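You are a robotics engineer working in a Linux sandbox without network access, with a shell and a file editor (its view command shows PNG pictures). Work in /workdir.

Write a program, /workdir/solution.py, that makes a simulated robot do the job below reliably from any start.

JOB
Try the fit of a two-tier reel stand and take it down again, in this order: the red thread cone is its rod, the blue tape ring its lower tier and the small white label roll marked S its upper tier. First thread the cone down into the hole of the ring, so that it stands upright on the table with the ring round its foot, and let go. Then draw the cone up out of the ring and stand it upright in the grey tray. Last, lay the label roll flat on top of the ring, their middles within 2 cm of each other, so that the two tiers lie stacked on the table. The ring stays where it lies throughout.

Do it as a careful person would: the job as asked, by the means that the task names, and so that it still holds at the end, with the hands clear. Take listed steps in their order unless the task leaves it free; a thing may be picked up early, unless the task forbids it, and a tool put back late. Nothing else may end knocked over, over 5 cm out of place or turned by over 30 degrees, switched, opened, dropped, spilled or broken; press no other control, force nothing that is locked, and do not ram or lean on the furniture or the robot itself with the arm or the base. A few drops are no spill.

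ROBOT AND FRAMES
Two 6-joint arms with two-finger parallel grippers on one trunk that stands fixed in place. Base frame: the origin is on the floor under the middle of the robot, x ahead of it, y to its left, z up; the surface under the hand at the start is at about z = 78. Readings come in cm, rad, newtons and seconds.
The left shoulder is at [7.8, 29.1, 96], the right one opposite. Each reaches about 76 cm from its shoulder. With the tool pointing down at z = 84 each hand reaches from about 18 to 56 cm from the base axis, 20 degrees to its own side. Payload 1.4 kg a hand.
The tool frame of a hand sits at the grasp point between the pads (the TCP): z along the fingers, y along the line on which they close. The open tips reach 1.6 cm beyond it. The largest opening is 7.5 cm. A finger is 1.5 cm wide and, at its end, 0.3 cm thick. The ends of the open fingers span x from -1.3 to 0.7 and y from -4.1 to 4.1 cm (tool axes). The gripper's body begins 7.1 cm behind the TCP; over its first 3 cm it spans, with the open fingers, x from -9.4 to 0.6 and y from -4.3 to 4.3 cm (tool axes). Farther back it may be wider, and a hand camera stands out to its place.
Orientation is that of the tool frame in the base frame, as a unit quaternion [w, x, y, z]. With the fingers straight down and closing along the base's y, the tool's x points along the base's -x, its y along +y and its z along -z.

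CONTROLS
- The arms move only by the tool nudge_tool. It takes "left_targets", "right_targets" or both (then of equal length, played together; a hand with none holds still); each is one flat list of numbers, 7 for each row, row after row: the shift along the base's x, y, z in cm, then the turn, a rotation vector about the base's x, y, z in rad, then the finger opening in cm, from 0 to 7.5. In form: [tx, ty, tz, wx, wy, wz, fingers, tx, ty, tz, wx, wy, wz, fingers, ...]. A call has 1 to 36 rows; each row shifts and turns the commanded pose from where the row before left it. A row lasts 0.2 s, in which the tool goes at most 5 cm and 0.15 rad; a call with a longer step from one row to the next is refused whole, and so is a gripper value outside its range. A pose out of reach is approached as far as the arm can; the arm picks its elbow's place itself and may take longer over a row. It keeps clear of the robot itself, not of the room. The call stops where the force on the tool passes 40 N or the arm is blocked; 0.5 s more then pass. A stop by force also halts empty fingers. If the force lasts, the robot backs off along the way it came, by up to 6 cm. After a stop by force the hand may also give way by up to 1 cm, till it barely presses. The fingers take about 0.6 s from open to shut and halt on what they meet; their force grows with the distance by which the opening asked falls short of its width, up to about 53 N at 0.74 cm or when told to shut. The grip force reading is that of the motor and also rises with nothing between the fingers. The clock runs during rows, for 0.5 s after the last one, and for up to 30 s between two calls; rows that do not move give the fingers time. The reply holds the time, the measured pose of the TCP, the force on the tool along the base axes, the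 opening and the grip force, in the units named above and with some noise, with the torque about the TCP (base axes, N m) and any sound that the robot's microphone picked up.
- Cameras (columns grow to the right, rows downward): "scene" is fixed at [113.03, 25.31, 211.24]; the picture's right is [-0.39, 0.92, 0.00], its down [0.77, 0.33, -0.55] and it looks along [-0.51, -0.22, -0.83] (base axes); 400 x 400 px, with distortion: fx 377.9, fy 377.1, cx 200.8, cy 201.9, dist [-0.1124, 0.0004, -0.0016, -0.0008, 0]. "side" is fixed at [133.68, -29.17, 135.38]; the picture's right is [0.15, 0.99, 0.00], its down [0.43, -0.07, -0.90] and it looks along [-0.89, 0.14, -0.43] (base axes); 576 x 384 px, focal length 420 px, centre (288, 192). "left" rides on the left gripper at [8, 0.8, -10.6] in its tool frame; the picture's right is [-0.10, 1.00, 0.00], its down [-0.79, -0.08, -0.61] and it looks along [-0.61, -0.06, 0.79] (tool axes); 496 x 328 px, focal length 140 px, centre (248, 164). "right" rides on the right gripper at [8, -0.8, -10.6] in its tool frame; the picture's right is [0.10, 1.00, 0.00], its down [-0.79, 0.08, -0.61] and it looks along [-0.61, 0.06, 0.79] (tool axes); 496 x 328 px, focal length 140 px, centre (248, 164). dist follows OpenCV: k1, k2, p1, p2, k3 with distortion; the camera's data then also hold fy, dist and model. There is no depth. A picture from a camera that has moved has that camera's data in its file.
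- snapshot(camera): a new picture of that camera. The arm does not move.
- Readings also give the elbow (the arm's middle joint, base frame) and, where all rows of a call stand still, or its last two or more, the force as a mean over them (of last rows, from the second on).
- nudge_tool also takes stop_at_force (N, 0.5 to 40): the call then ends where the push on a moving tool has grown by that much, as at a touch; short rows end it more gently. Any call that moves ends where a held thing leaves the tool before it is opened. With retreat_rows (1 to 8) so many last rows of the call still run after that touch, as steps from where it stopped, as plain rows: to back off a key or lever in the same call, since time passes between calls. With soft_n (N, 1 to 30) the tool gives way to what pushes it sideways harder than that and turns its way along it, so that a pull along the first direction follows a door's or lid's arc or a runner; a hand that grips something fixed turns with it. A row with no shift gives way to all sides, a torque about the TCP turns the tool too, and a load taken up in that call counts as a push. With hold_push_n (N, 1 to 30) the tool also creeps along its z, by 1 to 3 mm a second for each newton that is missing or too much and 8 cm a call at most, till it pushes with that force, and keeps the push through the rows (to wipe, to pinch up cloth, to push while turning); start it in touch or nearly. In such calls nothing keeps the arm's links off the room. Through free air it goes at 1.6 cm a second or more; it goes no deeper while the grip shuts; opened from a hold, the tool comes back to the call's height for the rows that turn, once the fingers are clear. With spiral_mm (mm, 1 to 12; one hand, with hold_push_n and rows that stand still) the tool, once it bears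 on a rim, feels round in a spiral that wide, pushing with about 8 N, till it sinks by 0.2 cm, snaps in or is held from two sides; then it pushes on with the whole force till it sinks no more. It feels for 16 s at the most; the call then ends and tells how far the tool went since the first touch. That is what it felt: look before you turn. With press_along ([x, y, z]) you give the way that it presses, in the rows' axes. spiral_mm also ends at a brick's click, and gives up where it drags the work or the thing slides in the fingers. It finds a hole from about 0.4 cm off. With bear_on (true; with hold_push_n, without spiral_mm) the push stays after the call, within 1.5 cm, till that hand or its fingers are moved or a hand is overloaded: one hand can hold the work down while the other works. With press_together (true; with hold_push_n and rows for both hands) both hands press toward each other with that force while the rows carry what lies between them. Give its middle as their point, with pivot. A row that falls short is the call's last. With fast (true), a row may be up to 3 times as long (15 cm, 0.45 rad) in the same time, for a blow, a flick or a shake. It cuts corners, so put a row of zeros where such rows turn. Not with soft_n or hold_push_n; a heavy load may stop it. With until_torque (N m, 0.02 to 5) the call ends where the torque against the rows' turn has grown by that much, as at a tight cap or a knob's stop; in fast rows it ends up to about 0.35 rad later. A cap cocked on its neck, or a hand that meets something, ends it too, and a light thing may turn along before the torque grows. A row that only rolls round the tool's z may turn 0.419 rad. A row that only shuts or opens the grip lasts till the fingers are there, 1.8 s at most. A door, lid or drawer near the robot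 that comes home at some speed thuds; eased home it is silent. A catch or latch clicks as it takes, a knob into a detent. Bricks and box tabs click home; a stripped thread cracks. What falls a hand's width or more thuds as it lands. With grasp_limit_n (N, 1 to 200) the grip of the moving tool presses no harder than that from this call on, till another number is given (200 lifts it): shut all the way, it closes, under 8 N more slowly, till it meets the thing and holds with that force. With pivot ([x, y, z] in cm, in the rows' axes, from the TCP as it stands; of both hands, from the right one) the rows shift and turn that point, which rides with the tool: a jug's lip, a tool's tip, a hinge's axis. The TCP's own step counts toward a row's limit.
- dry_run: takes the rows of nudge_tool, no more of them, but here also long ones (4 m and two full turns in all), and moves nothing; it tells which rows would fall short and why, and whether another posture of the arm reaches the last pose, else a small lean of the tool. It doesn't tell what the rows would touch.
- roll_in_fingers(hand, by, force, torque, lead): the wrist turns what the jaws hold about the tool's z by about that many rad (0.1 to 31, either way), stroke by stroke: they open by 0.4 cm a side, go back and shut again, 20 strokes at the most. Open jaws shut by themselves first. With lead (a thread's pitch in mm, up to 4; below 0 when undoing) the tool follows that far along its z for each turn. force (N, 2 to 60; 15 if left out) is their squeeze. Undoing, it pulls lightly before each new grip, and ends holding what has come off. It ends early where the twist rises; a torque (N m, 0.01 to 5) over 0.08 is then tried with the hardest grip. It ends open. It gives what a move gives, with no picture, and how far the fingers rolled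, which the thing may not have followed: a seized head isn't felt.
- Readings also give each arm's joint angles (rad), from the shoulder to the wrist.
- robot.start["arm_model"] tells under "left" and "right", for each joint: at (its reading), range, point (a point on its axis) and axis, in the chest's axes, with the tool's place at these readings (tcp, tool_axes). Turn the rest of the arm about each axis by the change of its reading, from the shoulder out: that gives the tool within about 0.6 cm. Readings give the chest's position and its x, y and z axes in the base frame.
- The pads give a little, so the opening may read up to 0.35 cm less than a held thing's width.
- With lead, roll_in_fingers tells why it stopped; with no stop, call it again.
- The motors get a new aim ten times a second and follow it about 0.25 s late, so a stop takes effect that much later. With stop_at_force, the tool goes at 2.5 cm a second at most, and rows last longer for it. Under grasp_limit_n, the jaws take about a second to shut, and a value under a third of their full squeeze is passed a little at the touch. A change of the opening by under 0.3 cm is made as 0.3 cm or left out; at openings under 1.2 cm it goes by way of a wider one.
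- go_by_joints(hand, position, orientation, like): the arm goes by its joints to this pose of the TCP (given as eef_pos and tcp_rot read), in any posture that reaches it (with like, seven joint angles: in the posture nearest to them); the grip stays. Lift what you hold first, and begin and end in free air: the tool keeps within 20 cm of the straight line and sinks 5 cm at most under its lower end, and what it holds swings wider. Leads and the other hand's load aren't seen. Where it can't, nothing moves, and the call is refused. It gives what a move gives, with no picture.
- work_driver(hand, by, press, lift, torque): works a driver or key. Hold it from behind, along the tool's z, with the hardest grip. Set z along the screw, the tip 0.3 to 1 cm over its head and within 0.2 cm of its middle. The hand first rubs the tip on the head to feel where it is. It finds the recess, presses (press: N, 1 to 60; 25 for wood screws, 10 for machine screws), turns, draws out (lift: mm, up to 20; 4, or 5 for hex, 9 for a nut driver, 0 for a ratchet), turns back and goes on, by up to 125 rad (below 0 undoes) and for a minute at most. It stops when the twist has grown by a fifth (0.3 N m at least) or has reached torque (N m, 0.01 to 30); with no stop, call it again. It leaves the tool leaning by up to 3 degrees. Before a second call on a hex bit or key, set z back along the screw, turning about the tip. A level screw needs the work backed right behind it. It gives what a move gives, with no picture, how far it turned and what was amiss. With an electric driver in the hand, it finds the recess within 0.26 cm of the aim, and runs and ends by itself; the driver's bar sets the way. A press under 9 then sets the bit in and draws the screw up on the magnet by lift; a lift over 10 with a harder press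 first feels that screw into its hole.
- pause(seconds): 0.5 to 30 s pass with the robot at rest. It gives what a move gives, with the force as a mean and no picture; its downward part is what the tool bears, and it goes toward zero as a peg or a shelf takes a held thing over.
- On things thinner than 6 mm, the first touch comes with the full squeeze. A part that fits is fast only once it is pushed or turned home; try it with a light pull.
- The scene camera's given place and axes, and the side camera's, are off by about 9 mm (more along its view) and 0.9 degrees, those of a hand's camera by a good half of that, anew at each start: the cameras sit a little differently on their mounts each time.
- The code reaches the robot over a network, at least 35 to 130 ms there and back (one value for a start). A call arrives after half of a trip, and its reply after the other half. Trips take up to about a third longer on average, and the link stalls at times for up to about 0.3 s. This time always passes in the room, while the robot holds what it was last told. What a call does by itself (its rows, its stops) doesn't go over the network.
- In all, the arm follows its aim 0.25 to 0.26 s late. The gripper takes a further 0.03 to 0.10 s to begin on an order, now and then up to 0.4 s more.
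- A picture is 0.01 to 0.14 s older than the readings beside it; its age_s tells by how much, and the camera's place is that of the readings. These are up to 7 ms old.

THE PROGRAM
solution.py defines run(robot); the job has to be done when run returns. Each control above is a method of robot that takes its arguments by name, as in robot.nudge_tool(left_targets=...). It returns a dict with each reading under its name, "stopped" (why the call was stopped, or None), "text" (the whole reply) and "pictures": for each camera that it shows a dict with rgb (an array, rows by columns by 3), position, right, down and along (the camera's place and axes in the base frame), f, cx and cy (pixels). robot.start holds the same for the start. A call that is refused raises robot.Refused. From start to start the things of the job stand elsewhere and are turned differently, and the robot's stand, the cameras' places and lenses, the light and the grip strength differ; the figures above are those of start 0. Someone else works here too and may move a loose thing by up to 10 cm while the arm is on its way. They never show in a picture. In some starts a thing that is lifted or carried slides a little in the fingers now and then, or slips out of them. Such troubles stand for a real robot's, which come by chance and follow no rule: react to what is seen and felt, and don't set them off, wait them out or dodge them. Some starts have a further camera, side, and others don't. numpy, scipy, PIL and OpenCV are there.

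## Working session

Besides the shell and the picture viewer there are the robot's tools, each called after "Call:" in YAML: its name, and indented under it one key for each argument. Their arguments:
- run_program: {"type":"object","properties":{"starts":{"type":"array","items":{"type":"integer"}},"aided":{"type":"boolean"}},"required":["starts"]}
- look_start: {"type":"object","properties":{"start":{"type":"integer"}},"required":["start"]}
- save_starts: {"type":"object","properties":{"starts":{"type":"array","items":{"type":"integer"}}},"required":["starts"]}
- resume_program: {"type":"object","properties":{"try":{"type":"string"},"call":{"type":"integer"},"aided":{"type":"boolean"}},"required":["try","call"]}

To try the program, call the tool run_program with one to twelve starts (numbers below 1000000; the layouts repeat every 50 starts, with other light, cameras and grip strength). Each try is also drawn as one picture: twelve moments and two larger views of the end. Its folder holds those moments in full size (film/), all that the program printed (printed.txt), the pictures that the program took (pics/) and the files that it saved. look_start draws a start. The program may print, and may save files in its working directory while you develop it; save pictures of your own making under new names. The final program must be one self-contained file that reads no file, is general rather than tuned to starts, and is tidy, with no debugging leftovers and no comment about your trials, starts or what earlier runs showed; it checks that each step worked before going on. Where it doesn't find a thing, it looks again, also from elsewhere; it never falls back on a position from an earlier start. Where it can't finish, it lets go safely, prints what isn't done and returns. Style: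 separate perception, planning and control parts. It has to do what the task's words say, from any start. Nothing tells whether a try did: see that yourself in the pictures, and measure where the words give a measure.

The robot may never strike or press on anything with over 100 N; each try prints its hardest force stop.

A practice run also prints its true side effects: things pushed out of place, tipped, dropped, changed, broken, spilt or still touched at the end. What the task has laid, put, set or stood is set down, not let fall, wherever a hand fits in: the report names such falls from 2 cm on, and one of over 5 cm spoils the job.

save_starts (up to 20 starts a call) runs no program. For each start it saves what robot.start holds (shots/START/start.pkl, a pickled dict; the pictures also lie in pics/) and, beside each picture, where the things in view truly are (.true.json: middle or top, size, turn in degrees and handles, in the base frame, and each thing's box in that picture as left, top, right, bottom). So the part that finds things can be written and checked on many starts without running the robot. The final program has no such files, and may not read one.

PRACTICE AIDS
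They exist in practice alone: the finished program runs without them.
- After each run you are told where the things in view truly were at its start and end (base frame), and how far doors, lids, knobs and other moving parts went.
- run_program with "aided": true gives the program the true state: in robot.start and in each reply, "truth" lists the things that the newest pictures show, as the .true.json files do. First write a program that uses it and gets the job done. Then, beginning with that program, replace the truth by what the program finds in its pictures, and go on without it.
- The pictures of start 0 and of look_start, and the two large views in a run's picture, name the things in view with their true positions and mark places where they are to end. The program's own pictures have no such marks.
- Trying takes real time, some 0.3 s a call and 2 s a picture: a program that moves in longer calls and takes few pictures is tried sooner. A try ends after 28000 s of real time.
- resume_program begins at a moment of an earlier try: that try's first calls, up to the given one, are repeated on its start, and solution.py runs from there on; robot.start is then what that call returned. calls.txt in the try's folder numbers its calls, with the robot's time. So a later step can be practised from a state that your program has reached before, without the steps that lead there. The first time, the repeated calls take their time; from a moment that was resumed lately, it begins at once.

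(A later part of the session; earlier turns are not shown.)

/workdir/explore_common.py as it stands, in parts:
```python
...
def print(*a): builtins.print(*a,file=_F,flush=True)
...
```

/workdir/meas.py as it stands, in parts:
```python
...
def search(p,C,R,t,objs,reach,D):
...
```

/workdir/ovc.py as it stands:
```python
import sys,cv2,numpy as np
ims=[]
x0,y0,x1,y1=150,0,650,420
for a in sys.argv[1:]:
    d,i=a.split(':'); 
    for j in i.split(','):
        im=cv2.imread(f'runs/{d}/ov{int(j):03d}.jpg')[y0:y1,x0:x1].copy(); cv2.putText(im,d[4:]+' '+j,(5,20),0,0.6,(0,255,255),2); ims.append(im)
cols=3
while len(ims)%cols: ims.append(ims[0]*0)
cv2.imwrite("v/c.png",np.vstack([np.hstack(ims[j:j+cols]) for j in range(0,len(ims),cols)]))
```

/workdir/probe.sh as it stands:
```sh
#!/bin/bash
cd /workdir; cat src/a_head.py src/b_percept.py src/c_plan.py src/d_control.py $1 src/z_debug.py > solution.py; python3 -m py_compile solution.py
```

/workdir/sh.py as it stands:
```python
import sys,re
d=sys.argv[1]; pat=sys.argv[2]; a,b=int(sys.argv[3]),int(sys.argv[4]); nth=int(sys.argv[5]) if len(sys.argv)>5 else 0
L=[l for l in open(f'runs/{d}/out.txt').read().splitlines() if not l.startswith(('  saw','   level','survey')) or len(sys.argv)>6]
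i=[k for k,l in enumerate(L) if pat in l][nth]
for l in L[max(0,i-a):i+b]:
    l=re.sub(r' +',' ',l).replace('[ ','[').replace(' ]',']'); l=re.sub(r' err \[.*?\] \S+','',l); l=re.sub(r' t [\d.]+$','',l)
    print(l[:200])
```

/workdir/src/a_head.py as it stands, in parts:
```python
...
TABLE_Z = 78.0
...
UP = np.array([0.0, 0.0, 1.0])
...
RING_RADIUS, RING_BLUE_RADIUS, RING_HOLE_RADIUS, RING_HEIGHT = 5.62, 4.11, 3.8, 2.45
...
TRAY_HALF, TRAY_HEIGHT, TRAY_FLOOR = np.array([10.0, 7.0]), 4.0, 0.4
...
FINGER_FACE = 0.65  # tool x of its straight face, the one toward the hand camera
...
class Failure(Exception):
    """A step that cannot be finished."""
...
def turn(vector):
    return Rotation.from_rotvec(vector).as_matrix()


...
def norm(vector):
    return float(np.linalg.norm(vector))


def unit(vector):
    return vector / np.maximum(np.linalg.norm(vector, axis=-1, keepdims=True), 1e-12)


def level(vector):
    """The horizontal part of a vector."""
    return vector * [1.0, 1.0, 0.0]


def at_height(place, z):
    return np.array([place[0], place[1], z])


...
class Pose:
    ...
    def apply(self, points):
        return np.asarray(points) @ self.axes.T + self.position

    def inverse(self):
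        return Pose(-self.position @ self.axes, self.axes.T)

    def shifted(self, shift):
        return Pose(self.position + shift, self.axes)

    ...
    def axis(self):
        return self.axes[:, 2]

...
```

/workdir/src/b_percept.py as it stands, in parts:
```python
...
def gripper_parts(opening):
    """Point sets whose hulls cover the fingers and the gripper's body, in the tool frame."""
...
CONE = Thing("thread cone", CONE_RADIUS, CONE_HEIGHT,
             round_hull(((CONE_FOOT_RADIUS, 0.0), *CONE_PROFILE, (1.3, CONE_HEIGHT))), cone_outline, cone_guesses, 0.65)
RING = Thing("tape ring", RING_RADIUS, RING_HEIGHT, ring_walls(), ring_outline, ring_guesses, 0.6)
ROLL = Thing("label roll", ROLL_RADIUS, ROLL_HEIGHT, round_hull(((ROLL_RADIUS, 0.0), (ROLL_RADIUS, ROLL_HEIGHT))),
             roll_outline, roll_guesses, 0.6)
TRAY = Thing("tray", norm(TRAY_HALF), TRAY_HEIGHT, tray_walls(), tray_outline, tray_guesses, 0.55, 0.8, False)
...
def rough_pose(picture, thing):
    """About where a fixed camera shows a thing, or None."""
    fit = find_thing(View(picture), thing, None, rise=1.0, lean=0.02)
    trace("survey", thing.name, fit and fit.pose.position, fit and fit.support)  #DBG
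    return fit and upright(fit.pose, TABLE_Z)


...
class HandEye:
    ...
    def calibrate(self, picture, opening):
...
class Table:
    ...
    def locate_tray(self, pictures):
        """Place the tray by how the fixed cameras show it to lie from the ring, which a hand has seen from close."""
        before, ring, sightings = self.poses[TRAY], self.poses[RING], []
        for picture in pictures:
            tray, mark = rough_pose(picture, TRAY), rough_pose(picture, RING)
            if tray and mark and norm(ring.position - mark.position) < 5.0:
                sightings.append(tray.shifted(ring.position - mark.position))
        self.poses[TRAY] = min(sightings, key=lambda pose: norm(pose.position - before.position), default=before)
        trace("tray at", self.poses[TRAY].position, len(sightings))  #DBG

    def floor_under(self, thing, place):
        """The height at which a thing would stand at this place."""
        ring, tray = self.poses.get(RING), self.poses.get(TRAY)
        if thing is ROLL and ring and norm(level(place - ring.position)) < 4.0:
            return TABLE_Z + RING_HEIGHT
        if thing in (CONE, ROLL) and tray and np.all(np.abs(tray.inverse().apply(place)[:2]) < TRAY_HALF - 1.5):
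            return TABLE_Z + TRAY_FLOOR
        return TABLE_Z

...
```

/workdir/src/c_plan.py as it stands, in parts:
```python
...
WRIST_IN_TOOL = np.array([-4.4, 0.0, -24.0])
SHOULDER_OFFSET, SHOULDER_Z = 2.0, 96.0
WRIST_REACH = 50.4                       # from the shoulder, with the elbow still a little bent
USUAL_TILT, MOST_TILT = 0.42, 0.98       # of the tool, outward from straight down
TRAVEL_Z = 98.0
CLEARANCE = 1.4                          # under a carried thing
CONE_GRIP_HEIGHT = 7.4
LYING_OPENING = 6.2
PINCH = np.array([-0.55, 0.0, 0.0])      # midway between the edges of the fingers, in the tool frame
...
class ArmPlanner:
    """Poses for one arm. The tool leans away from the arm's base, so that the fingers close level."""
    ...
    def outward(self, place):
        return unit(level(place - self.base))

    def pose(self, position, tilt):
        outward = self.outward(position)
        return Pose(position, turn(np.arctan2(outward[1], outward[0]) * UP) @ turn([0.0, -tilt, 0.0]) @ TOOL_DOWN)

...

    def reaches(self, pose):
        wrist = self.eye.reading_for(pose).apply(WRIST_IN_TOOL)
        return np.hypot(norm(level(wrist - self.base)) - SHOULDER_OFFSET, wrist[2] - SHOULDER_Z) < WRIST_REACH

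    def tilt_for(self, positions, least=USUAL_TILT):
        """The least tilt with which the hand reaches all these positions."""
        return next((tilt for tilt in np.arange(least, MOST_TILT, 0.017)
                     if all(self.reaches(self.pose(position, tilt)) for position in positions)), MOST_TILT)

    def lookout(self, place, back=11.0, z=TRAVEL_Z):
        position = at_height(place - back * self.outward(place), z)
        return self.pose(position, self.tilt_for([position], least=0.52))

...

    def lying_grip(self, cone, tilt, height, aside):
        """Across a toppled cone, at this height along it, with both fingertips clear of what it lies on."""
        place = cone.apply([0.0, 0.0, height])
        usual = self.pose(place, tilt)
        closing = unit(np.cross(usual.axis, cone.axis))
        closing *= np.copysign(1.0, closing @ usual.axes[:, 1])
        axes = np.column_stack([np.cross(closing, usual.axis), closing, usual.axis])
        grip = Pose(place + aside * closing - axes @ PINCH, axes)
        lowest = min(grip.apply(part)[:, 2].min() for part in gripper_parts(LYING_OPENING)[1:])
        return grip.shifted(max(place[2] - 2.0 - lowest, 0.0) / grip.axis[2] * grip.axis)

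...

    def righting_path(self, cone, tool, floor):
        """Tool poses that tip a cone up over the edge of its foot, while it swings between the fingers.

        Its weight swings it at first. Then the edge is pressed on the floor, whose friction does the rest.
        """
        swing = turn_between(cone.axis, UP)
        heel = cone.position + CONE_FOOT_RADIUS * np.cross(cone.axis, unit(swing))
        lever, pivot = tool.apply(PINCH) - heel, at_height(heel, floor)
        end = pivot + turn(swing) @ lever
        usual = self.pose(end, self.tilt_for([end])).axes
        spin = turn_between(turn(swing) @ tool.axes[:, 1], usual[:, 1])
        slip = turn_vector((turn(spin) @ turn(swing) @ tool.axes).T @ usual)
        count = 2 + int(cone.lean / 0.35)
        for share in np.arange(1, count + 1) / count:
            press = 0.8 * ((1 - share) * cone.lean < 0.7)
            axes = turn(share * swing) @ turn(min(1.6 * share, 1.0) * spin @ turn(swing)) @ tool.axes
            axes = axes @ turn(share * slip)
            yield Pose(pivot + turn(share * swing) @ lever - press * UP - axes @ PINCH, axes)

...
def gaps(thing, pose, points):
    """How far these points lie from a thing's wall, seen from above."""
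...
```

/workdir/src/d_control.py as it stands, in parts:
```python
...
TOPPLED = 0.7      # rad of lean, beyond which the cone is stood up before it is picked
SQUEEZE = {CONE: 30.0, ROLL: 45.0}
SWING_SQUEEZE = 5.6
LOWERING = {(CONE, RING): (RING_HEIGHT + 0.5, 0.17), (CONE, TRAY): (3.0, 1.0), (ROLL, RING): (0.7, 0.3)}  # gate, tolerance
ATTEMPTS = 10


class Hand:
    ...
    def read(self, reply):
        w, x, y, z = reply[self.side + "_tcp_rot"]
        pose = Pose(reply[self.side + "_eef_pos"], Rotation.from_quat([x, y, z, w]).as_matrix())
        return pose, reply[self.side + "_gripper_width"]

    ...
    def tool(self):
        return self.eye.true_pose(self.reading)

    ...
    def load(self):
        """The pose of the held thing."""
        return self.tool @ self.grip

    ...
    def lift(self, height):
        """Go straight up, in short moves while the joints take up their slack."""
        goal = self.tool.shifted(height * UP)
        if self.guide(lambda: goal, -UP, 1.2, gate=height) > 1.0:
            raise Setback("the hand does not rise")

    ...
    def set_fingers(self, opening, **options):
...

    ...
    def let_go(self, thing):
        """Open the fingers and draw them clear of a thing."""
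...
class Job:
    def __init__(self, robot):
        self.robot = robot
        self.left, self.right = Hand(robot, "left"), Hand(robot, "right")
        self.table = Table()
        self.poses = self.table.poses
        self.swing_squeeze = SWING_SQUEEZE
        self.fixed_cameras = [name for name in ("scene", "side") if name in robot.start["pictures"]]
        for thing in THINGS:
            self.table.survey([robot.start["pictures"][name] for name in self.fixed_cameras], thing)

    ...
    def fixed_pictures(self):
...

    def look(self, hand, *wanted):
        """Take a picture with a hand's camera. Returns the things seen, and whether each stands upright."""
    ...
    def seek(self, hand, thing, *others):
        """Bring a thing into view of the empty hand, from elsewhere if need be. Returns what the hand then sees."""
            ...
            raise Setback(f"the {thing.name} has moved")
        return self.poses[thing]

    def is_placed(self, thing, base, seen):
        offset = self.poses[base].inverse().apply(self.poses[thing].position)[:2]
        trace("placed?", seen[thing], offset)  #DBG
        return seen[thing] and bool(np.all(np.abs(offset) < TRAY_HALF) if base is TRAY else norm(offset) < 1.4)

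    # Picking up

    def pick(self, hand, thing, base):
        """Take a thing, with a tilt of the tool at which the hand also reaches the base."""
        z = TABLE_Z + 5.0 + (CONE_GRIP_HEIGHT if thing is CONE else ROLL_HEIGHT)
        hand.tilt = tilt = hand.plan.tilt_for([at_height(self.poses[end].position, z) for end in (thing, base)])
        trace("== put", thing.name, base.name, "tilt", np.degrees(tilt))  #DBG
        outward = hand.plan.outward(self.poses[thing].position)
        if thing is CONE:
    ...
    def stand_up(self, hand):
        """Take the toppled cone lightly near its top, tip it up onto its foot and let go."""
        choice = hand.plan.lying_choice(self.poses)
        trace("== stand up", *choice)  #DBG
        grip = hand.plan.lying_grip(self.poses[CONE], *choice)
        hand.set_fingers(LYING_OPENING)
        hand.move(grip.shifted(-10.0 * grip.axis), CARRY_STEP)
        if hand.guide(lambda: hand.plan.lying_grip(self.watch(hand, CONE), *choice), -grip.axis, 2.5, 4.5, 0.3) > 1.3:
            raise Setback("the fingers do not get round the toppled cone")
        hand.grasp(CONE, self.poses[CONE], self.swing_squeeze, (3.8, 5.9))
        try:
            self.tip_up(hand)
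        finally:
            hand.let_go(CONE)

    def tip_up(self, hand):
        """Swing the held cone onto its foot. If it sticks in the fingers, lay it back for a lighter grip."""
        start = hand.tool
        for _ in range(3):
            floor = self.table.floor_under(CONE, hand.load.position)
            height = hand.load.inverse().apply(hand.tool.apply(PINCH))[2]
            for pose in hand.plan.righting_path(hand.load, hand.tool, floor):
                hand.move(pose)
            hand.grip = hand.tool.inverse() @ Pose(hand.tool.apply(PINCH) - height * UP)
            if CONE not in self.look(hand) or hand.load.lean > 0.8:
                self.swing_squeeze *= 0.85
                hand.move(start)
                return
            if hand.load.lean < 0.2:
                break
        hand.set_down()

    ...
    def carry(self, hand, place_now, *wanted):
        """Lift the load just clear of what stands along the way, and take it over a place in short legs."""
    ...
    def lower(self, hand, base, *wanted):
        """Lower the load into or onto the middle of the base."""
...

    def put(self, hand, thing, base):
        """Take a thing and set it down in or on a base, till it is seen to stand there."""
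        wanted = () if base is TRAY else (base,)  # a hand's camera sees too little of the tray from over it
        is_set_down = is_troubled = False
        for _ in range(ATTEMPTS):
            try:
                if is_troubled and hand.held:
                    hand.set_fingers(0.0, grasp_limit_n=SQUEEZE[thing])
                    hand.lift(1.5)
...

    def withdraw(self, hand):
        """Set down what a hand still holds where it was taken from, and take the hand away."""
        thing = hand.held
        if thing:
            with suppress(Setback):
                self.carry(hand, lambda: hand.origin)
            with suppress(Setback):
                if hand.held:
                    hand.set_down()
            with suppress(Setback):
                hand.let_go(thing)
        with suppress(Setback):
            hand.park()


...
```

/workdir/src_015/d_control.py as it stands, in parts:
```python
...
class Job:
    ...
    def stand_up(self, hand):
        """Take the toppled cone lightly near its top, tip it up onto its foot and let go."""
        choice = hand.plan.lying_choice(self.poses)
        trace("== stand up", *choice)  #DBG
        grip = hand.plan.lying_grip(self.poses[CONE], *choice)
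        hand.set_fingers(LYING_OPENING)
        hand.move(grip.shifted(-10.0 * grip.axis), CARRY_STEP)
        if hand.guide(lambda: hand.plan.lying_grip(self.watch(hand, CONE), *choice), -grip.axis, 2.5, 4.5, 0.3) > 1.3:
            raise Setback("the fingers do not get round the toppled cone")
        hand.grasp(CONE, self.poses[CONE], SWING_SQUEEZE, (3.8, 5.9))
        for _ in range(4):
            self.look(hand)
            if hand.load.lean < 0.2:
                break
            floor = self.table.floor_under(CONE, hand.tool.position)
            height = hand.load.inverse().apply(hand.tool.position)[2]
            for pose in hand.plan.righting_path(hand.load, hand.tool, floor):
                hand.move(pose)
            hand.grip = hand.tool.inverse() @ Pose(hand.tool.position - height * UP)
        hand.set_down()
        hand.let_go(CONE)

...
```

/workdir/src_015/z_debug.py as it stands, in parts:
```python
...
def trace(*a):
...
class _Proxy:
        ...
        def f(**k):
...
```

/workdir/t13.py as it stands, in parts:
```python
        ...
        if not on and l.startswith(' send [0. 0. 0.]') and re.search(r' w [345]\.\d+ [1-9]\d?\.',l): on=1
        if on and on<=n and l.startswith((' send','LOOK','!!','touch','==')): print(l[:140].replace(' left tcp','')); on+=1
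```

```bash
cd /workdir && grep -nE '^(LOOK|==|!!|placed|touch)' runs/020_start58/out.txt | sed -E 's/ +/ /g; s/\[ /[/g; s/ err \[[^]]*\] [^ ]+//; s/ left tcp//' | cut -d'|' -f1 | cut -c1-135 | awk '/==|!!|placed|touch/{print prev2; print prev; print; prev="";prev2=""; next} {prev2=prev; prev=$0}' | grep -v '^$' | head -75
```

```text
13:LOOK 5 [43.87 12.08 98.11] cone [53.19 5.71 78. ] T[52.7, 6.1] z78.0 t0 
14:== put thread cone tape ring tilt 45.49
66:LOOK 24 [53.34 5.5 85.68] cone* [52.81 5.8 78.06] ax[-1.1 -0. ] T[52.7, 6.1] z78.0 t0 
87:LOOK 33 [53.28 5.51 89.39] cone* [52.76 5.82 81.78] ax[-1.1 -0.1] T[52.6, 6.1] z81.6 t0 
89:!! SETBACK the thread cone has slipped out of the fingers
98:LOOK 39 [42.76 10.67 98.1 ] cone [53.65 5.63 78. ] T[53.8, 5.5] z78.0 t0 
99:== put thread cone tape ring tilt 41.6
230:LOOK 86 [57.53 -8.46 85.32] cone* [57.2 -8.21 77.82] ax[-0.8 0.3] T[57.2, -7.7] z78.0 t0 
240:LOOK 91 [48.82 -1.67 98.49] cone [58.12 -8.83 78. ] T[57.2, -7.7] z78.0 t0 
241:placed? True [1.41 -1.06]
242:== put thread cone tape ring tilt 46.47
315:LOOK 113 [57.4 -8.53 85.31] cone* [57.09 -8.24 77.88] ax[-0.2 -1. ] T[57.2, -7.7] z78.0 t0 
325:LOOK 118 [49.12 -1.49 98.27] cone [56.72 -7.6 78. ] T[57.2, -7.7] z78.0 t0 
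326:placed? True [-0.08 0.1 ]
330:LOOK 120 [48.01 -1.01 96.65] cone [56.65 -7.94 78. ] T[57.2, -7.7] z78.0 t0
331:== put thread cone tray tilt 42.57
426:LOOK 153 [57. -7.39 90.89] cone* [56.55 -7.22 83.54] ax[-0.2 1.2] T[56.4, -6.9] z83.6 t1 
431:LOOK 155 [56.73 -5.79 90.46] cone* [56.28 -5.59 83.09] ax[-0.2 1.1] T[56.2, -5.2] z83.2 t1 
433:!! SETBACK the thread cone has slipped out of the fingers
440:LOOK 161 [46.99 1.35 98.56] cone [56.76 -3.69 78. ] T[56.9, -3.2] z80.5 t0
441:== put thread cone tray tilt 36.73
476:LOOK 176 [57.17 -3.63 85.4 ] cone [56.89 -3.58 78. ] T[56.9, -3.2] z80.5 t0
480:LOOK 178 [57.17 -3.71 85.17] cone* [56.89 -3.55 78.11] ax[-0.1 -0. ] T[56.9, -3.2] z80.5 t0
491:!! SETBACK stopped in row 4 (left hand): the held thing left the tool; the commanded pose is now the measured one
501:LOOK 188 [57.23 -3.77 89.28] cone* [57.56 -4.19 79.59] ax[-0.5 1.6] T[57.6, -3.8] z81.8 t1
511:touch at 0.87
513:LOOK 194 [56.95 -3.67 90.05] cone* [57.18 -3.9 79.84] ax[0.5 0.1] T[57.3, -3.6] z82.0 t1
521:touch at 2.6
522:!! SETBACK the hand does not rise
572:LOOK 223 [56.46 3.18 94.92] cone* [56.54 3.08 83.28] ax[1.7 -0.8] T[56.6, 3.1] z85.6 t2
575:LOOK 225 [56.09 4.77 94.7 ] cone* [56.25 4.67 83.08] ax[1.2 -0.6] T[56.3, 4.7] z85.4 t1
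577:!! SETBACK the thread cone has slipped out of the fingers
584:LOOK 231 [46.57 9.68 97.66] cone [56.06 5.28 78. ] T[56.1, 5.5] z78.0 t0
585:== put thread cone tray tilt 27.96
590:LOOK 234 [50.17 8.09 91.96] cone* [56.11 5.44 75.28] ax[-0.1 -0.3] T[56.1, 5.5] z78.0 t0
591:!! SETBACK the thread cone has moved
598:LOOK 239 [45.73 10.42 98.28] cone [56.18 5.55 78. ] T[56.1, 5.5] z78.0 t0
599:== put thread cone tray tilt 26.99
736:LOOK 298 [54.65 26.77 86.28] cone* [54.42 26.76 78.38] ax[-1. -0.] T[54.3, 26.8] z78.5 t1
744:LOOK 303 [44.5 27.72 98.23] cone [54.01 26.88 78.4 ] T[54.4, 26.7] z78.4 t0
745:placed? True [0.01 0.33]
754:LOOK 308 right tcp [28.2 -26.4 98.27] roll [38.54 -25. 78. ] T[37.7, -25.5] z78.0 t0 
755:== put label roll tape ring tilt 31.86
790:LOOK 323 right tcp [37.08 -22.46 83.97] roll [37.85 -25.13 78. ] T[37.7, -25.5] z78.0 t0
794:LOOK 325 right tcp [37.12 -22.54 84. ] roll* [37.78 -25.01 78.02] ax[-0.1 0.3] T[37.7, -25.4] z78.0 t0
805:!! SETBACK the label roll has slipped out of the fingers
820:LOOK 337 right tcp [26.92 -26.64 98.11] roll [38.63 -22.91 78. ] T[38.8, -23.8] z78.0 t0 
821:== put label roll tape ring tilt 24.06
927:LOOK 380 right tcp [55.77 -4.45 86.36] roll* [57.21 -6.58 80.44] ax[-0.4 -0.1] T[57.1, -7.4] z80.5 t0 
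943:LOOK 387 right tcp [47.55 -10.71 98.78] roll [57.38 -7.06 80.45] T[57.3, -7.9] z80.5 t0 
944:placed? True [0.41 -0.3 ]
```

```bash
cd /workdir && python3 sh.py 020_start53 'placed?' 32 3 | cut -c1-190
```

```text
 send [-0.02 0. 1.2] moved [0.03 0.02 1.19] lead [0.33 0.13 0.77] F [-0.2, 0.6, -3.9] w 5.41 27.2
guide to_go 0.2 aside 0.05 stall 0.0
 send [-0.05 -0.02 0.2] moved [-0.05 -0.09 0.19] lead [0.33 0.21 0.78] F [1.4, 0.8, -3.6] w 5.41 27.4
guide to_go 0.01 aside 0.07 stall 0.0
LOOK 31 left tcp [39.23 13.16 89.23] cone* [38.8 13.45 81.67] ax[-0.8 -0.3] T[38.8, 13.6] z81.5 t1 | ring [45.02 -2.98 78.] T[45.6, -2.6] z78.0 t0
 send [0.49 -1.44 0.18] moved [0.48 -1.36 0.93] lead [0.34 0.12 0.03] F [-2.8, 2.0, -2.4] w 5.41 27.5
LOOK 33 left tcp [39.71 11.82 90.13] cone* [39.47 12.05 82.56] ax[-2.2 0.3] T[39.3, 12.4] z82.3 t2 | ring [45.03 -2.99 78.] T[45.6, -2.6] z78.0 t0
 send [1.18 -2.93 -0.72] moved [1.41 -3.01 -0.73] lead [0.12 0.2 0.04] F [-3.4, 3.4, -2.8] w 5.41 27.3
LOOK 35 left tcp [41.11 8.82 89.36] cone* [40.72 9.17 81.82] ax[-1.2 -0.3] T[40.7, 9.4] z81.6 t1 | ring [45.13 -3.11 78.] T[45.6, -2.6] z78.0 t0
 send [2. -5.67 0.03] moved [2.14 -5.52 0.1] lead [-0.03 0.04 -0.03] F [-6.2, 4.9, -2.9] w 5.41 27.6
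LOOK 37 left tcp [43.26 3.35 89.34] cone* [42.89 3.74 81.8] ax[-1.1 -0.3] T[42.9, 4.0] z81.6 t1 | ring [45.3 -3.13 78.] T[45.6, -2.6] z78.0 t0
 send [1.96 -5.67 0.05] moved [1.95 -5.98 0.52] lead [-0.02 0.35 -0.49] F [-5.3, 4.5, -1.3] w 5.02 27.4
LOOK 39 left tcp [45.22 -2.58 89.63] cone* [45.42 -2.1 80.29] ax[-1.4 -2.3] T[45.8, -2.4] z79.5 t10 | ring [45.48 -3. 78.] T[45.6, -2.6] z78.0 t0
LOOK 40 left tcp [45.22 -2.58 89.6] cone* [45.42 -2.12 80.26] ax[-1.4 -2.1] T[45.8, -2.4] z79.5 t10 | ring [45.48 -3. 78.] T[45.6, -2.6] z78.0 t0
guide to_go 2.25 aside 0.74 stall 0.0
 send [0.24 -0.7 -1.3] moved [0.19 -0.71 -1.56] lead [0.02 0.36 -0.23] F [-5.4, 4.5, -1.1] w 5.02 27.3
LOOK 42 left tcp [45.41 -3.24 88.] ring [45.52 -2.98 78.] T[45.6, -2.6] z78.0 t0
guide to_go 0.66 aside 0.09 stall 0.0
 send [0.09 -0.02 -0.66] moved [0.23 -0.26 -0.07] lead [-0.12 0.6 -0.82] F [1.9, -1.2, 2.4] w 5.02 27.1
LOOK 44 left tcp [45.63 -3.46 87.9] ring [45.54 -2.97 78.] T[45.6, -2.6] z78.0 t0
guide to_go 0.55 aside 0.23 stall 0.59
 send [-0.12 0.2 -0.55] moved [-0.05 0.05 -0.04] lead [-0.18 0.75 -1.34] F [3.3, -2.8, 4.5] w 5.02 26.7
LOOK 46 left tcp [45.58 -3.33 87.86] cone* [44.97 -2.38 78.6] ax[6.2 -8.] T[46.0, -3.2] z77.7 t11 | ring [45.57 -2.91 78.] T[45.6, -2.6] z78.0 t0
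guide to_go 0.54 aside 0.7 stall 1.1
 send [-0.31 0.62 -0.54] moved [-0.2 0.63 -0.17] lead [-0.29 0.74 -1.71] F [2.9, -1.3, 6.5] w 5.02 26.3
 send [0. 0. 1.18] moved [0.01 0.05 0.04] lead [-0.3 0.69 -0.57] F [-3.7, 2.6, -0.7] w 5.02 25.7
touch at 0.37
 send [0. 0. 0.] moved [-0.03 0. -0.01] lead [-0.27 0.69 -0.56] F [-0.1, -0.4, -0.1] w 7.49 0.1
 send [-2.07 1.98 4.1] moved [-1.92 1.52 3.6] lead [-0.42 1.15 -0.06] F [4.0, -3.2, -0.3] w 7.49 0.1
 send [-3.08 2.56 4.] moved [-3.01 2.47 4.19] lead [-0.49 1.24 -0.25] F [4.2, -2.8, 0.9] w 7.49 0.0
 send [-3.92 3.31 2.49] moved [-3.8 3.52 2.45] lead [-0.61 1.03 -0.21] F [5.2, -3.7, 1.7] w 7.49 0.0
LOOK 53 left tcp [36.61 4.92 97.94] cone* [43.3 -1.14 78.23] ax[17.7 -16.9] T[45.4, -2.3] z78.0 t0 | ring [45.1 -2.97 78.] T[45.6, -2.5] z78.0 t0
placed? False [-1.81 1.83]
== put thread cone tape ring tilt 24.06
 send [0. 0. 0.] moved [0.02 -0.07 0.02] lead [-0.63 1.1 -0.23] F [3.5, -2.1, 0.5] w 7.49 0.0
```

```bash
cd /workdir && python3 ovc.py 020_start58:91,161,176 020_start53:39,46,53; python3 sh.py 020_start58 'LOOK 91 ' 5 2 0 1 | cut -c1-200;  python3 sh.py 020_start58 'LOOK 161 ' 4 1 0 1 | cut -c1-200; python3 sh.py 020_start53 'LOOK 53 ' 5 1 0 1 | cut -c1-200
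```

```text
 send [-2.92 2.74 4.57] moved [-3.2 2.49 5.68] lead [-0.37 0.07 -0.38] F [-12.1, 9.1, -5.4] w 7.48 0.0
 saw thread cone [57.49 -8.35 77.42] lean 2.2 sup 0.92 seen 0.60
 level [-0.58 -1.42 -1.71] sd [0.37 1.95 2.86] chi 1.66
 saw tape ring [56.86 -7.88 77.76] lean 0.5 sup 1.00 seen 0.63
 level [-0.24 -0.45 -0.12] sd [0.24 1.04 1.09] chi 0.45
LOOK 91 left tcp [48.82 -1.67 98.49] cone [58.12 -8.83 78.] T[57.2, -7.7] z78.0 t0 | ring [56.72 -7.75 78.] T[57.0, -7.6] z78.0 t0
placed? True [1.41 -1.06]
 send [-3.35 2.18 4.] moved [-3.29 2.07 4.3] lead [-0.24 0.21 0.43] F [5.1, -3.2, 2.0] w 7.48 0.0
 send [-3.92 0.22 -1.37] moved [-4.21 0.81 -0.83] lead [0.05 -0.38 -0.12] F [-5.7, 4.3, -3.4] w 7.48 0.0
 saw thread cone [56.76 -3.69 79.91] lean 0.7 sup 0.99 seen 1.00
 level [1.91 -0.51 -0.44] sd [0.31 1.36 1.55] chi 15.6
LOOK 161 left tcp [46.99 1.35 98.56] cone [56.76 -3.69 78.] T[56.9, -3.2] z80.5 t0
 send [-3.92 3.31 2.49] moved [-3.8 3.52 2.45] lead [-0.61 1.03 -0.21] F [5.2, -3.7, 1.7] w 7.49 0.0
 saw thread cone [43.3 -1.14 78.23] lean 25.3 sup 0.94 seen 0.53
 level [0.23 17.5 18.27] sd [0.49 2.85 4.34] chi 39.55
 saw tape ring [45.17 -3.04 77.94] lean 1.0 sup 1.00 seen 0.52
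 level [-0.06 -0.6 -0.82] sd [0.25 1.43 1.42] chi 0.36
LOOK 53 left tcp [36.61 4.92 97.94] cone* [43.3 -1.14 78.23] ax[17.7 -16.9] T[45.4, -2.3] z78.0 t0 | ring [45.1 -2.97 78.] T[45.6, -2.5] z78.0 t0
```

View /workdir/v/c.png

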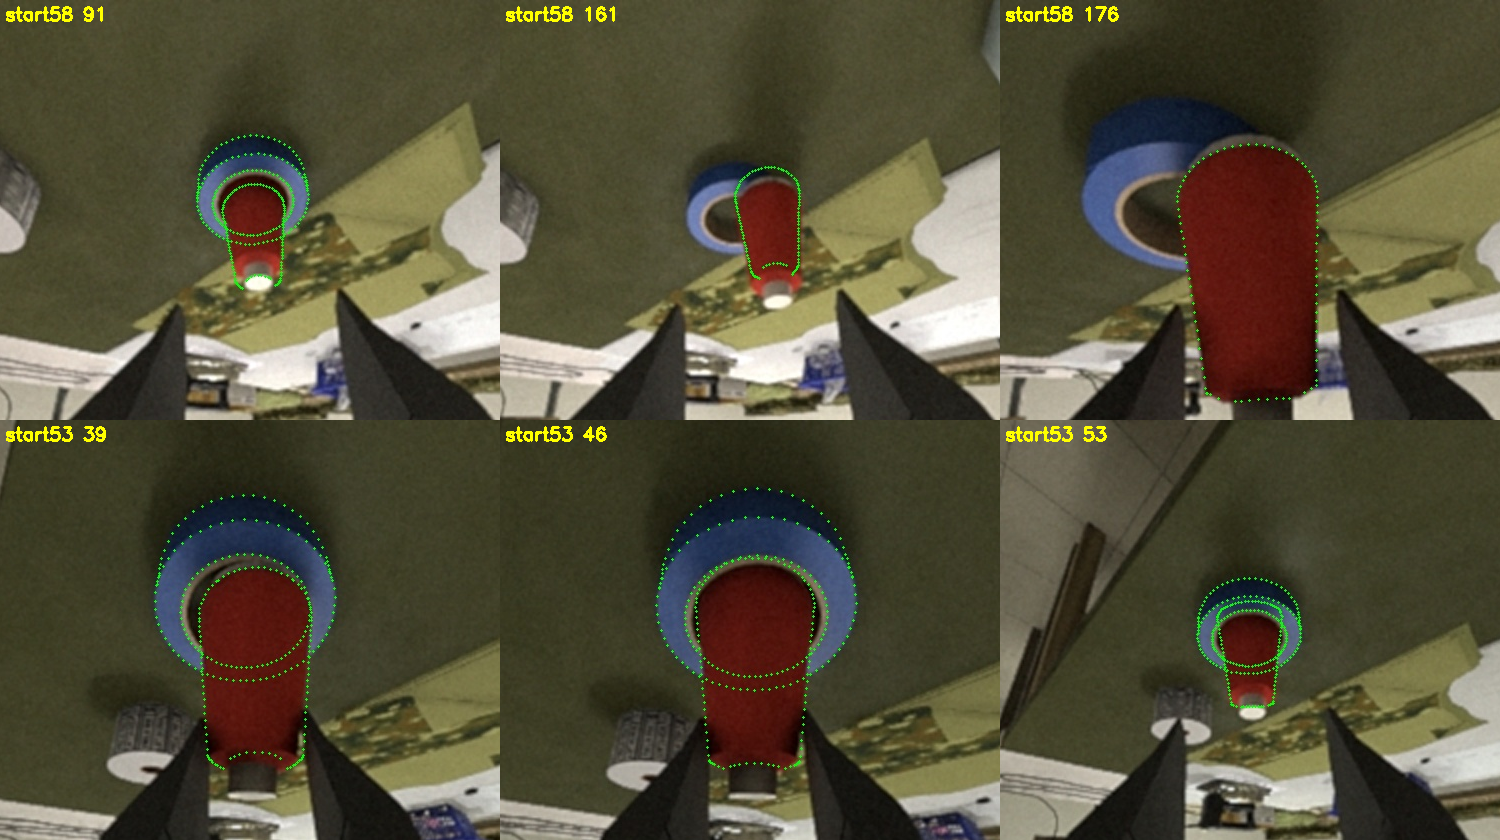

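```bash
cd /workdir && python3 - <<'E'
import glob,pickle,re,numpy as np
for d in sorted(glob.glob('runs/019_*')+glob.glob('runs/020_*')):
    st,log=pickle.load(open(d+'/log.pkl','rb'))
    L=[re.sub(r' +',' ',l) for l in open(d+'/out.txt').read().splitlines()]
    tr=[t for _,_,r in log for t in r.get('truth',[]) if t['name']=='sorting tray']
    idx=[i for i,l in enumerate(L) if l.startswith('tray at')]
    sv=[l.split()[-1] for l in L[idx[0]-4:idx[0]] if l.startswith('survey')]
    print(d[5:],list(st['pictures']),[L[i][8:] for i in idx],tr[-1]['centre'][:2] if tr else None,sv)
E
python3 - <<'E'
import glob,pickle
print([ (f.split('/')[-2]) for f in glob.glob('/workdir/shots/*/start.pkl') if 'side' not in pickle.load(open(f,'rb'))['pictures']], len(glob.glob('/workdir/shots/*/start.pkl')))
E
```

```text
019_start16 ['scene', 'right', 'left', 'side'] ['[54.76 33.26 78. ] 2'] [55.1, 34.6] ['0.92', '1.0', '0.85', '1.0']
019_start17 ['scene', 'right', 'left', 'side'] ['[58.98 37.9 78. ] 2'] [59.2, 37.3] ['0.86', '0.92', '0.88', '1.0']
019_start18 ['scene', 'right', 'left', 'side'] ['[58.79 38.67 78. ] 2'] [58.8, 38.6] ['0.91', '0.99', '0.77', '1.0']
019_start19 ['scene', 'right', 'left', 'side'] ['[62.9 28.83 78. ] 1'] [62.6, 28.7] ['0.87', '0.96', '0.92', 'None']
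019_start21 ['scene', 'right', 'left', 'side'] ['[50.56 26.73 78. ] 2'] [50.0, 27.0] ['0.9', '0.99', '0.9', '1.0']
019_start23 ['scene', 'right', 'left', 'side'] ['[44.86 33.9 78. ] 2'] [44.6, 33.9] ['0.88', '0.98', '0.85', '1.0']
019_start24 ['scene', 'right', 'left', 'side'] ['[47.86 24.05 78. ] 2'] [48.2, 24.6] ['0.9', '1.0', '0.83', '0.99']
019_start25 ['scene', 'right', 'left', 'side'] ['[57.25 31.1 78. ] 2'] [56.6, 31.0] ['0.87', '0.98', '0.89', '0.96']
019_start26 ['scene', 'right', 'left', 'side'] ['[40.52 28.1 78. ] 2'] [40.5, 29.9] ['0.87', '0.98', '0.76', '1.0']
019_start4 ['scene', 'right', 'left', 'side'] ['[59.64 30.63 78. ] 2'] [59.1, 30.8] ['0.9', '1.0', '0.92', '1.0']
020_start101 ['scene', 'right', 'left', 'side'] ['[60.94 36.67 78. ] 2'] [60.9, 36.9] ['0.86', '0.98', '0.91', '1.0']
020_start105 ['scene', 'right', 'left', 'side'] ['[57.47 25.99 78. ] 2'] [57.7, 26.3] ['0.88', '0.98', '0.91', '0.99']
020_start27 ['scene', 'right', 'left', 'side'] ['[42.12 19.87 78. ] 2'] [42.2, 20.2] ['0.87', '1.0', '0.9', '1.0']
020_start28 ['scene', 'right', 'left', 'side'] ['[50.28 25.38 78. ] 1'] [49.4, 24.9] ['0.94', '1.0', '0.83', 'None']
020_start29 ['scene', 'right', 'left', 'side'] ['[57.17 39.54 78. ] 2'] [56.1, 39.5] ['0.85', '0.98', '0.9', '1.0']
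020_start50 ['scene', 'right', 'left', 'side'] ['[51.77 35.33 78. ] 2'] [51.5, 35.5] ['0.92', '0.99', '0.92', '1.0']
020_start53 ['scene', 'right', 'left', 'side'] ['[47.72 32.52 78. ] 1'] [48.8, 31.8] ['0.85', 'None', '0.78', '0.98']
020_start56 ['scene', 'right', 'left', 'side'] ['[52.4 13.23 78. ] 2'] [52.0, 13.4] ['0.87', '0.97', '0.93', '1.0']
020_start57 ['scene', 'right', 'left', 'side'] ['[49.64 20.86 78. ] 2'] [48.4, 21.0] ['0.89', '1.0', '0.89', '0.99']
020_start58 ['scene', 'right', 'left', 'side'] ['[54.33 26.79 78. ] 2'] [54.4, 26.7] ['0.8', '0.96', '0.9', '1.0']
020_start60 ['scene', 'right', 'left', 'side'] ['[54.93 31.87 78. ] 2'] [55.0, 31.9] ['0.9', '0.98', '0.86', '0.98']
020_start70 ['scene', 'right', 'left', 'side'] ['[51.53 17.44 78. ] 2'] [50.0, 17.0] ['0.92', '1.0', '0.91', '1.0']
[] 30
```

```bash
cd /workdir && python3 - <<'E'
import glob,pickle,re,numpy as np
E=[]
for d in sorted(glob.glob('runs/019_*')+glob.glob('runs/020_*')):
    st,log=pickle.load(open(d+'/log.pkl','rb'))
    L=open(d+'/out.txt').read().splitlines()
    T={}
    for _,_,r in log:
        for t in r.get('truth',[]): T[t['name']]=np.array(t.get('centre',t.get('top'))[:2])
    i=[i for i,l in enumerate(L) if l.startswith('tray at')][0]
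    v=lambda l:np.array([float(x) for x in re.search(r'\[(.*?)\]',l).group(1).split()][:2]) if '[' in l else np.array([np.nan]*2)
    S=[v(l) for l in L[i-4:i]]; ch=v(L[i])
    a,b=S[0]-S[1],S[2]-S[3]
    ring=[v(l.split('ring')[1]) for l in L[:i] if l.startswith('LOOK') and 'ring [' in l][-1]
    need=T['sorting tray']+(ch-T['thread cone'])   # the aim that would have centred the cone
    E.append([ring+a-need,ring+b-need,ring+(a+b)/2-need,ch-need,S[0]-need])
E=np.array(E); n=np.linalg.norm(E,axis=2)
print('scene side mean chosen rawscene'); print(np.sqrt(np.nanmean(n**2,0)).round(2),np.nanmax(n,0).round(2)); print(np.nanmean(E,0).round(2))
E
```

```text
scene side mean chosen rawscene
[0.88 1.18 0.87 0.89 1.63] [2.12 3.31 1.89 2.12 2.6 ]
[[ 0.24 -0.25]
 [-0.16 -0.09]
 [ 0.05 -0.21]
 [ 0.15 -0.23]
 [ 0.38 -0.07]]
```

```bash
cd /workdir && cp -r src src_020 && python3 - <<'E'
def sub(s,a,b):
    assert s.count(a)==1,(s.count(a),a)
    return s.replace(a,b)
p='src/b_percept.py'; s=open(p).read()
s=sub(s,'''        before, ring, sightings = self.poses[TRAY], self.poses[RING], []
        for picture in pictures:
            tray, mark = rough_pose(picture, TRAY), rough_pose(picture, RING)
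            if tray and mark and norm(ring.position - mark.position) < 5.0:
                sightings.append(tray.shifted(ring.position - mark.position))
        self.poses[TRAY] = min(sightings, key=lambda pose: norm(pose.position - before.position), default=before)
        trace("tray at", self.poses[TRAY].position, len(sightings))  #DBG
''','''        before, ring, exact, rough = self.poses[TRAY], self.poses[RING], [], []
        for picture in pictures:
            tray, mark = rough_pose(picture, TRAY), rough_pose(picture, RING)
            if tray and mark and norm(ring.position - mark.position) < 5.0:
                exact.append(tray.shifted(ring.position - mark.position))
            elif tray:
                rough.append(tray)
        self.poses[TRAY] = min(exact or rough or [before], key=lambda pose: norm(pose.position - before.position))
        trace("tray at", self.poses[TRAY].position, len(exact), len(rough))  #DBG
''')
s=sub(s,'''        ring, tray = self.poses.get(RING), self.poses.get(TRAY)
        if thing is ROLL and ring and norm(level(place - ring.position)) < 4.0:
            return TABLE_Z + RING_HEIGHT
        if thing in (CONE, ROLL) and tray and np.all(np.abs(tray.inverse().apply(place)[:2]) < TRAY_HALF - 1.5):
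''','''        if thing in (RING, TRAY):
            return TABLE_Z
        ring, tray = self.poses.get(RING), self.poses.get(TRAY)
        off_ring = norm(level(place - ring.position)) if ring else np.inf
        if off_ring < 7.3 and (thing is ROLL or off_ring > 2.4):
            return TABLE_Z + RING_HEIGHT
        if tray and np.all(np.abs(tray.inverse().apply(place)[:2]) < TRAY_HALF - 1.5):
''')
open(p,'w').write(s)

p='src/c_plan.py'; s=open(p).read()
s=sub(s,'''WRIST_REACH = 50.4                       # from the shoulder, with the elbow still a little bent
''','''WRIST_REACH = 50.4                       # from the shoulder, with the elbow still a little bent
WRIST_NEAREST = 20.0                     # and with the elbow not quite folded
WRIST_ROLL = 1.8                         # either way
''')
s=sub(s,'''    def reaches(self, pose):
        wrist = self.eye.reading_for(pose).apply(WRIST_IN_TOOL)
        return np.hypot(norm(level(wrist - self.base)) - SHOULDER_OFFSET, wrist[2] - SHOULDER_Z) < WRIST_REACH
''','''    def stretch(self, pose):
        """How far the wrist is from the shoulder."""
        wrist = self.eye.reading_for(pose).apply(WRIST_IN_TOOL)
        return np.hypot(norm(level(wrist - self.base)) - SHOULDER_OFFSET, wrist[2] - SHOULDER_Z)

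    def reaches(self, pose):
        return self.stretch(pose) < WRIST_REACH
''')
s=sub(s,'''    def lookout(self''','''    def most_tilt(self, position):
        return next((tilt for tilt in np.arange(MOST_TILT, 0.0, -0.05)
                     if self.stretch(self.pose(position, tilt)) > WRIST_NEAREST), 0.0)

    def lookout(self''')
a=s.index("    def lying_grip"); b=s.index("    def righting_path")
s=s[:a]+'''    def points_inward(self, cone):
        """Whether a lying cone's neck points so far toward the arm that the wrist cannot roll behind its foot."""
        return unit(level(cone.axis)) @ self.outward(cone.position) < np.cos(WRIST_ROLL)

    def lying_grip(self, cone, tilt, height, aside):
        """Across a toppled cone, at this height along it, with both fingertips clear of what it lies on."""
        place = cone.apply([0.0, 0.0, height])
        along = self.pose(place, tilt).axis
        closing = unit(np.cross(cone.axis, along)) * (-1 if self.points_inward(cone) else 1)
        axes = np.column_stack([np.cross(closing, along), closing, along])
        grip = Pose(place + aside * closing - axes @ PINCH, axes)
        lowest = min(grip.apply(part)[:, 2].min() for part in gripper_parts(LYING_OPENING)[1:])
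        return grip.shifted(max(place[2] - 2.0 - lowest, 0.0) / along[2] * along)

    def lying_choice(self, poses):
        """The tilt, height and offset of the lying grip that leaves most room beside the fingers."""
        cone = poses[CONE]
        least = USUAL_TILT if self.points_inward(cone) else 0.0
        tilt = min(self.tilt_for([cone.apply([0.0, 0.0, 9.4]) + 4.0 * UP], least), 0.7)
        tips = [[x, y * (LYING_OPENING / 2 + 0.3), 1.0] for x in (-0.8, FINGER_FACE) for y in (-1, 1)]

        def room(choice):
            points = self.lying_grip(cone, *choice).apply(tips)
            return min([0.6] + [gaps(other, pose, points).min() for other, pose in poses.items() if other is not CONE])

        return max(((tilt, height, aside) for height in (9.6, 10.1, 8.8) for aside in (0.0, -0.45, 0.45)), key=room)

'''+s[b:]
s=sub(s,'''        """Tool poses that tip a cone up over the edge of its foot, while it swings between the fingers.

        Its weight swings it at first. Then the edge is pressed on the floor, whose friction does the rest.
        """''','''        """Tool poses that tip a cone up over the edge of its foot.

        The wrist turns with it as far as it can. For the rest it swings between the fingers, at first by its
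        weight and then by the friction of the floor, on which the edge is pressed.
        """''')
s=sub(s,'''        usual = self.pose(end, self.tilt_for([end])).axes
''','''        is_neck_by_camera = cone.axis @ tool.axes[:, 0] > 0
        usual = self.pose(end, self.tilt_for([end], least=0.0) if is_neck_by_camera else self.most_tilt(end)).axes
''')
open(p,'w').write(s)

p='src/d_control.py'; s=open(p).read()
s=sub(s,"SWING_SQUEEZE = 5.6\n","SWING_SQUEEZE = 5.2\n")
s=sub(s,"        self.swing_squeeze = SWING_SQUEEZE\n","")
s=sub(s,"                self.swing_squeeze *= 0.85\n","")
s=sub(s,"self.swing_squeeze, (3.8","SWING_SQUEEZE, (3.8")
s=sub(s,"If it sticks in the fingers, lay it back for a lighter grip.","If it sticks in the fingers, lay it back where it was.")
s=sub(s,'''LOWERING = {(CONE, RING): (RING_HEIGHT + 0.5, 0.17), (CONE, TRAY): (3.0, 1.0), (ROLL, RING): (0.7, 0.3)}  # gate, tolerance
ATTEMPTS = 10
''','''LOWERING = {       # the height that a load passes only when it is in line, and how closely
    (CONE, RING): (RING_HEIGHT + 0.5, 0.17), (CONE, TRAY): (3.0, 1.0), (ROLL, RING): (0.7, 0.3)}
ATTEMPTS = 16
''')
a=s.index("    def is_placed"); b=s.index("    # Picking up")
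s=s[:a]+'''    def is_placed(self, hand, thing, base, *wanted):
        """Whether a thing that was let go is seen to stand in or on the base."""
        for _ in range(2):
            place = self.poses[base].position
            self.poses[thing] = Pose(at_height(place, self.table.floor_under(thing, place)))
            stands = self.seek(hand, thing, *wanted)[thing]
            if base is TRAY:
                self.table.locate_tray(self.fixed_pictures())
            offset = self.poses[base].inverse().apply(self.poses[thing].position)[:2]
            trace("placed?", stands, offset)  #DBG
            if stands and (np.all(np.abs(offset) < TRAY_HALF) if base is TRAY else norm(offset) < 1.4):
                return True
        return False

'''+s[b:]
a=s.index("    def put(self"); b=s.index("    def withdraw")
s=s[:a]+'''    def recover(self, hand, thing, *wanted):
        """After a setback: take a firm hold of what is still held and lift it free, or get the fingers clear."""
        if hand.held:
            hand.set_fingers(0.0, grasp_limit_n=SQUEEZE[thing])
            hand.lift(1.5)
            self.look(hand, *wanted)
        else:
            hand.let_go(thing)

    def put(self, hand, thing, base):
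        """Take a thing and set it down in or on a base, till it is seen to stand there."""
        wanted = () if base is TRAY else (base,)  # a hand's camera sees too little of the tray from over it
        is_set_down = is_troubled = False
        for attempt in range(ATTEMPTS):
            try:
                if is_troubled:
                    self.recover(hand, thing, *wanted)
                    is_troubled = False
                if not hand.held:
                    if is_set_down and self.is_placed(hand, thing, base, *wanted):
                        return
                    is_set_down = False
                    hand.calibrate()
                    if base not in self.poses or (wanted and attempt == 0):
                        self.seek(hand, base)
                    self.seek(hand, thing, *wanted)
                    if thing is CONE and self.poses[CONE].lean > TOPPLED:
                        self.stand_up(hand)
                        continue
                    self.pick(hand, thing, base)
                self.carry(hand, lambda: self.poses[base].position, *wanted)
                if base is TRAY:
                    self.table.locate_tray(self.fixed_pictures())
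                    self.carry(hand, lambda: self.poses[base].position)
                self.lower(hand, base, *wanted)
                is_set_down = True
                hand.let_go(thing)
            except Setback as setback:
                trace("!! SETBACK", setback)  #DBG
                is_troubled = True
        raise Failure(f"the {thing.name} could not be set down at the {base.name}")

'''+s[b:]
open(p,'w').write(s)
E
./probe.sh src/p_topple.py && python3 - <<'E'
import sys; sys.path.insert(0,'/workdir')
import numpy as np, solution as S
class Eye:
    def reading_for(s,p): return p
P=S.ArmPlanner([7.8,29.1,0],Eye())
for deg in (0,60,100,110,180,-110,-60):
    a=np.radians(deg); axes=S.turn(a*S.UP)@S.turn([0,1.69,0])
    cone=S.Pose([50,29.1,81.2],axes)
    ch=P.lying_choice({S.CONE:cone}); g=P.lying_grip(cone,*ch)
    path=list(P.righting_path(cone,g,78))
    print(deg,np.round(ch,2),'x',g.axes[:,0].round(2),'neck.x',round(cone.axis@g.axes[:,0],2),'end',path[-1].position.round(1),'z',path[-1].axis.round(2),'x',path[-1].axes[:,0].round(2), 'cam z',[round(p.apply([8,0.8,-10.6])[2],1) for p in [g]+path])
E
```

```text
0 [0.22 9.6  0.  ] x [-0.98  0.   -0.22] neck.x -0.94 end [46.2 29.1 86.3] z [ 0.83  0.   -0.56] x [-0.56  0.   -0.83] cam z [np.float64(88.5), np.float64(89.7), np.float64(90.5), np.float64(90.6), np.float64(89.2), np.float64(87.8), np.float64(85.6)]
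60 [0.05 9.6  0.  ] x [-0.49 -0.87 -0.03] neck.x -0.99 end [48.  26.1 86.3] z [ 0.83 -0.06 -0.56] x [-0.56  0.04 -0.83] cam z [np.float64(90.3), np.float64(90.6), np.float64(89.7), np.float64(87.9), np.float64(85.8), np.float64(85.9), np.float64(85.6)]
100 [0.  9.6 0. ] x [ 0.17 -0.98  0.  ] neck.x -0.99 end [50.3 25.7 86.3] z [ 0.83 -0.07 -0.56] x [-0.56  0.04 -0.83] cam z [np.float64(90.7), np.float64(90.1), np.float64(87.1), np.float64(83.2), np.float64(81.2), np.float64(83.5), np.float64(85.6)]
110 [0.42 9.6  0.  ] x [-0.36  0.93 -0.07] neck.x 1.0 end [50.6 25.  86.7] z [ 0. -0. -1.] x [-1.    0.09 -0.  ] cam z [np.float64(90.3), np.float64(93.5), np.float64(95.2), np.float64(96.7), np.float64(98.0), np.float64(98.6), np.float64(97.3)]
180 [0.42 9.6  0.  ] x [-0.91  0.   -0.41] neck.x 0.96 end [52.9 29.1 86.8] z [ 0.02 -0.   -1.  ] x [-1.    0.   -0.02] cam z [np.float64(86.3), np.float64(89.6), np.float64(92.7), np.float64(95.2), np.float64(96.2), np.float64(97.1), np.float64(97.3)]
-110 [0.42 9.6  0.  ] x [-0.36 -0.93 -0.07] neck.x 1.0 end [50.6 33.2 86.7] z [ 0.  0. -1.] x [-1.   -0.09 -0.  ] cam z [np.float64(89.6), np.float64(93.5), np.float64(95.7), np.float64(97.6), np.float64(98.7), np.float64(99.0), np.float64(97.3)]
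-60 [0.05 9.6  0.  ] x [-0.49  0.87 -0.03] neck.x -0.99 end [48.  32.1 86.3] z [ 0.83  0.06 -0.56] x [-0.56 -0.04 -0.83] cam z [np.float64(90.4), np.float64(91.1), np.float64(90.5), np.float64(88.8), np.float64(86.5), np.float64(86.3), np.float64(85.6)]
```

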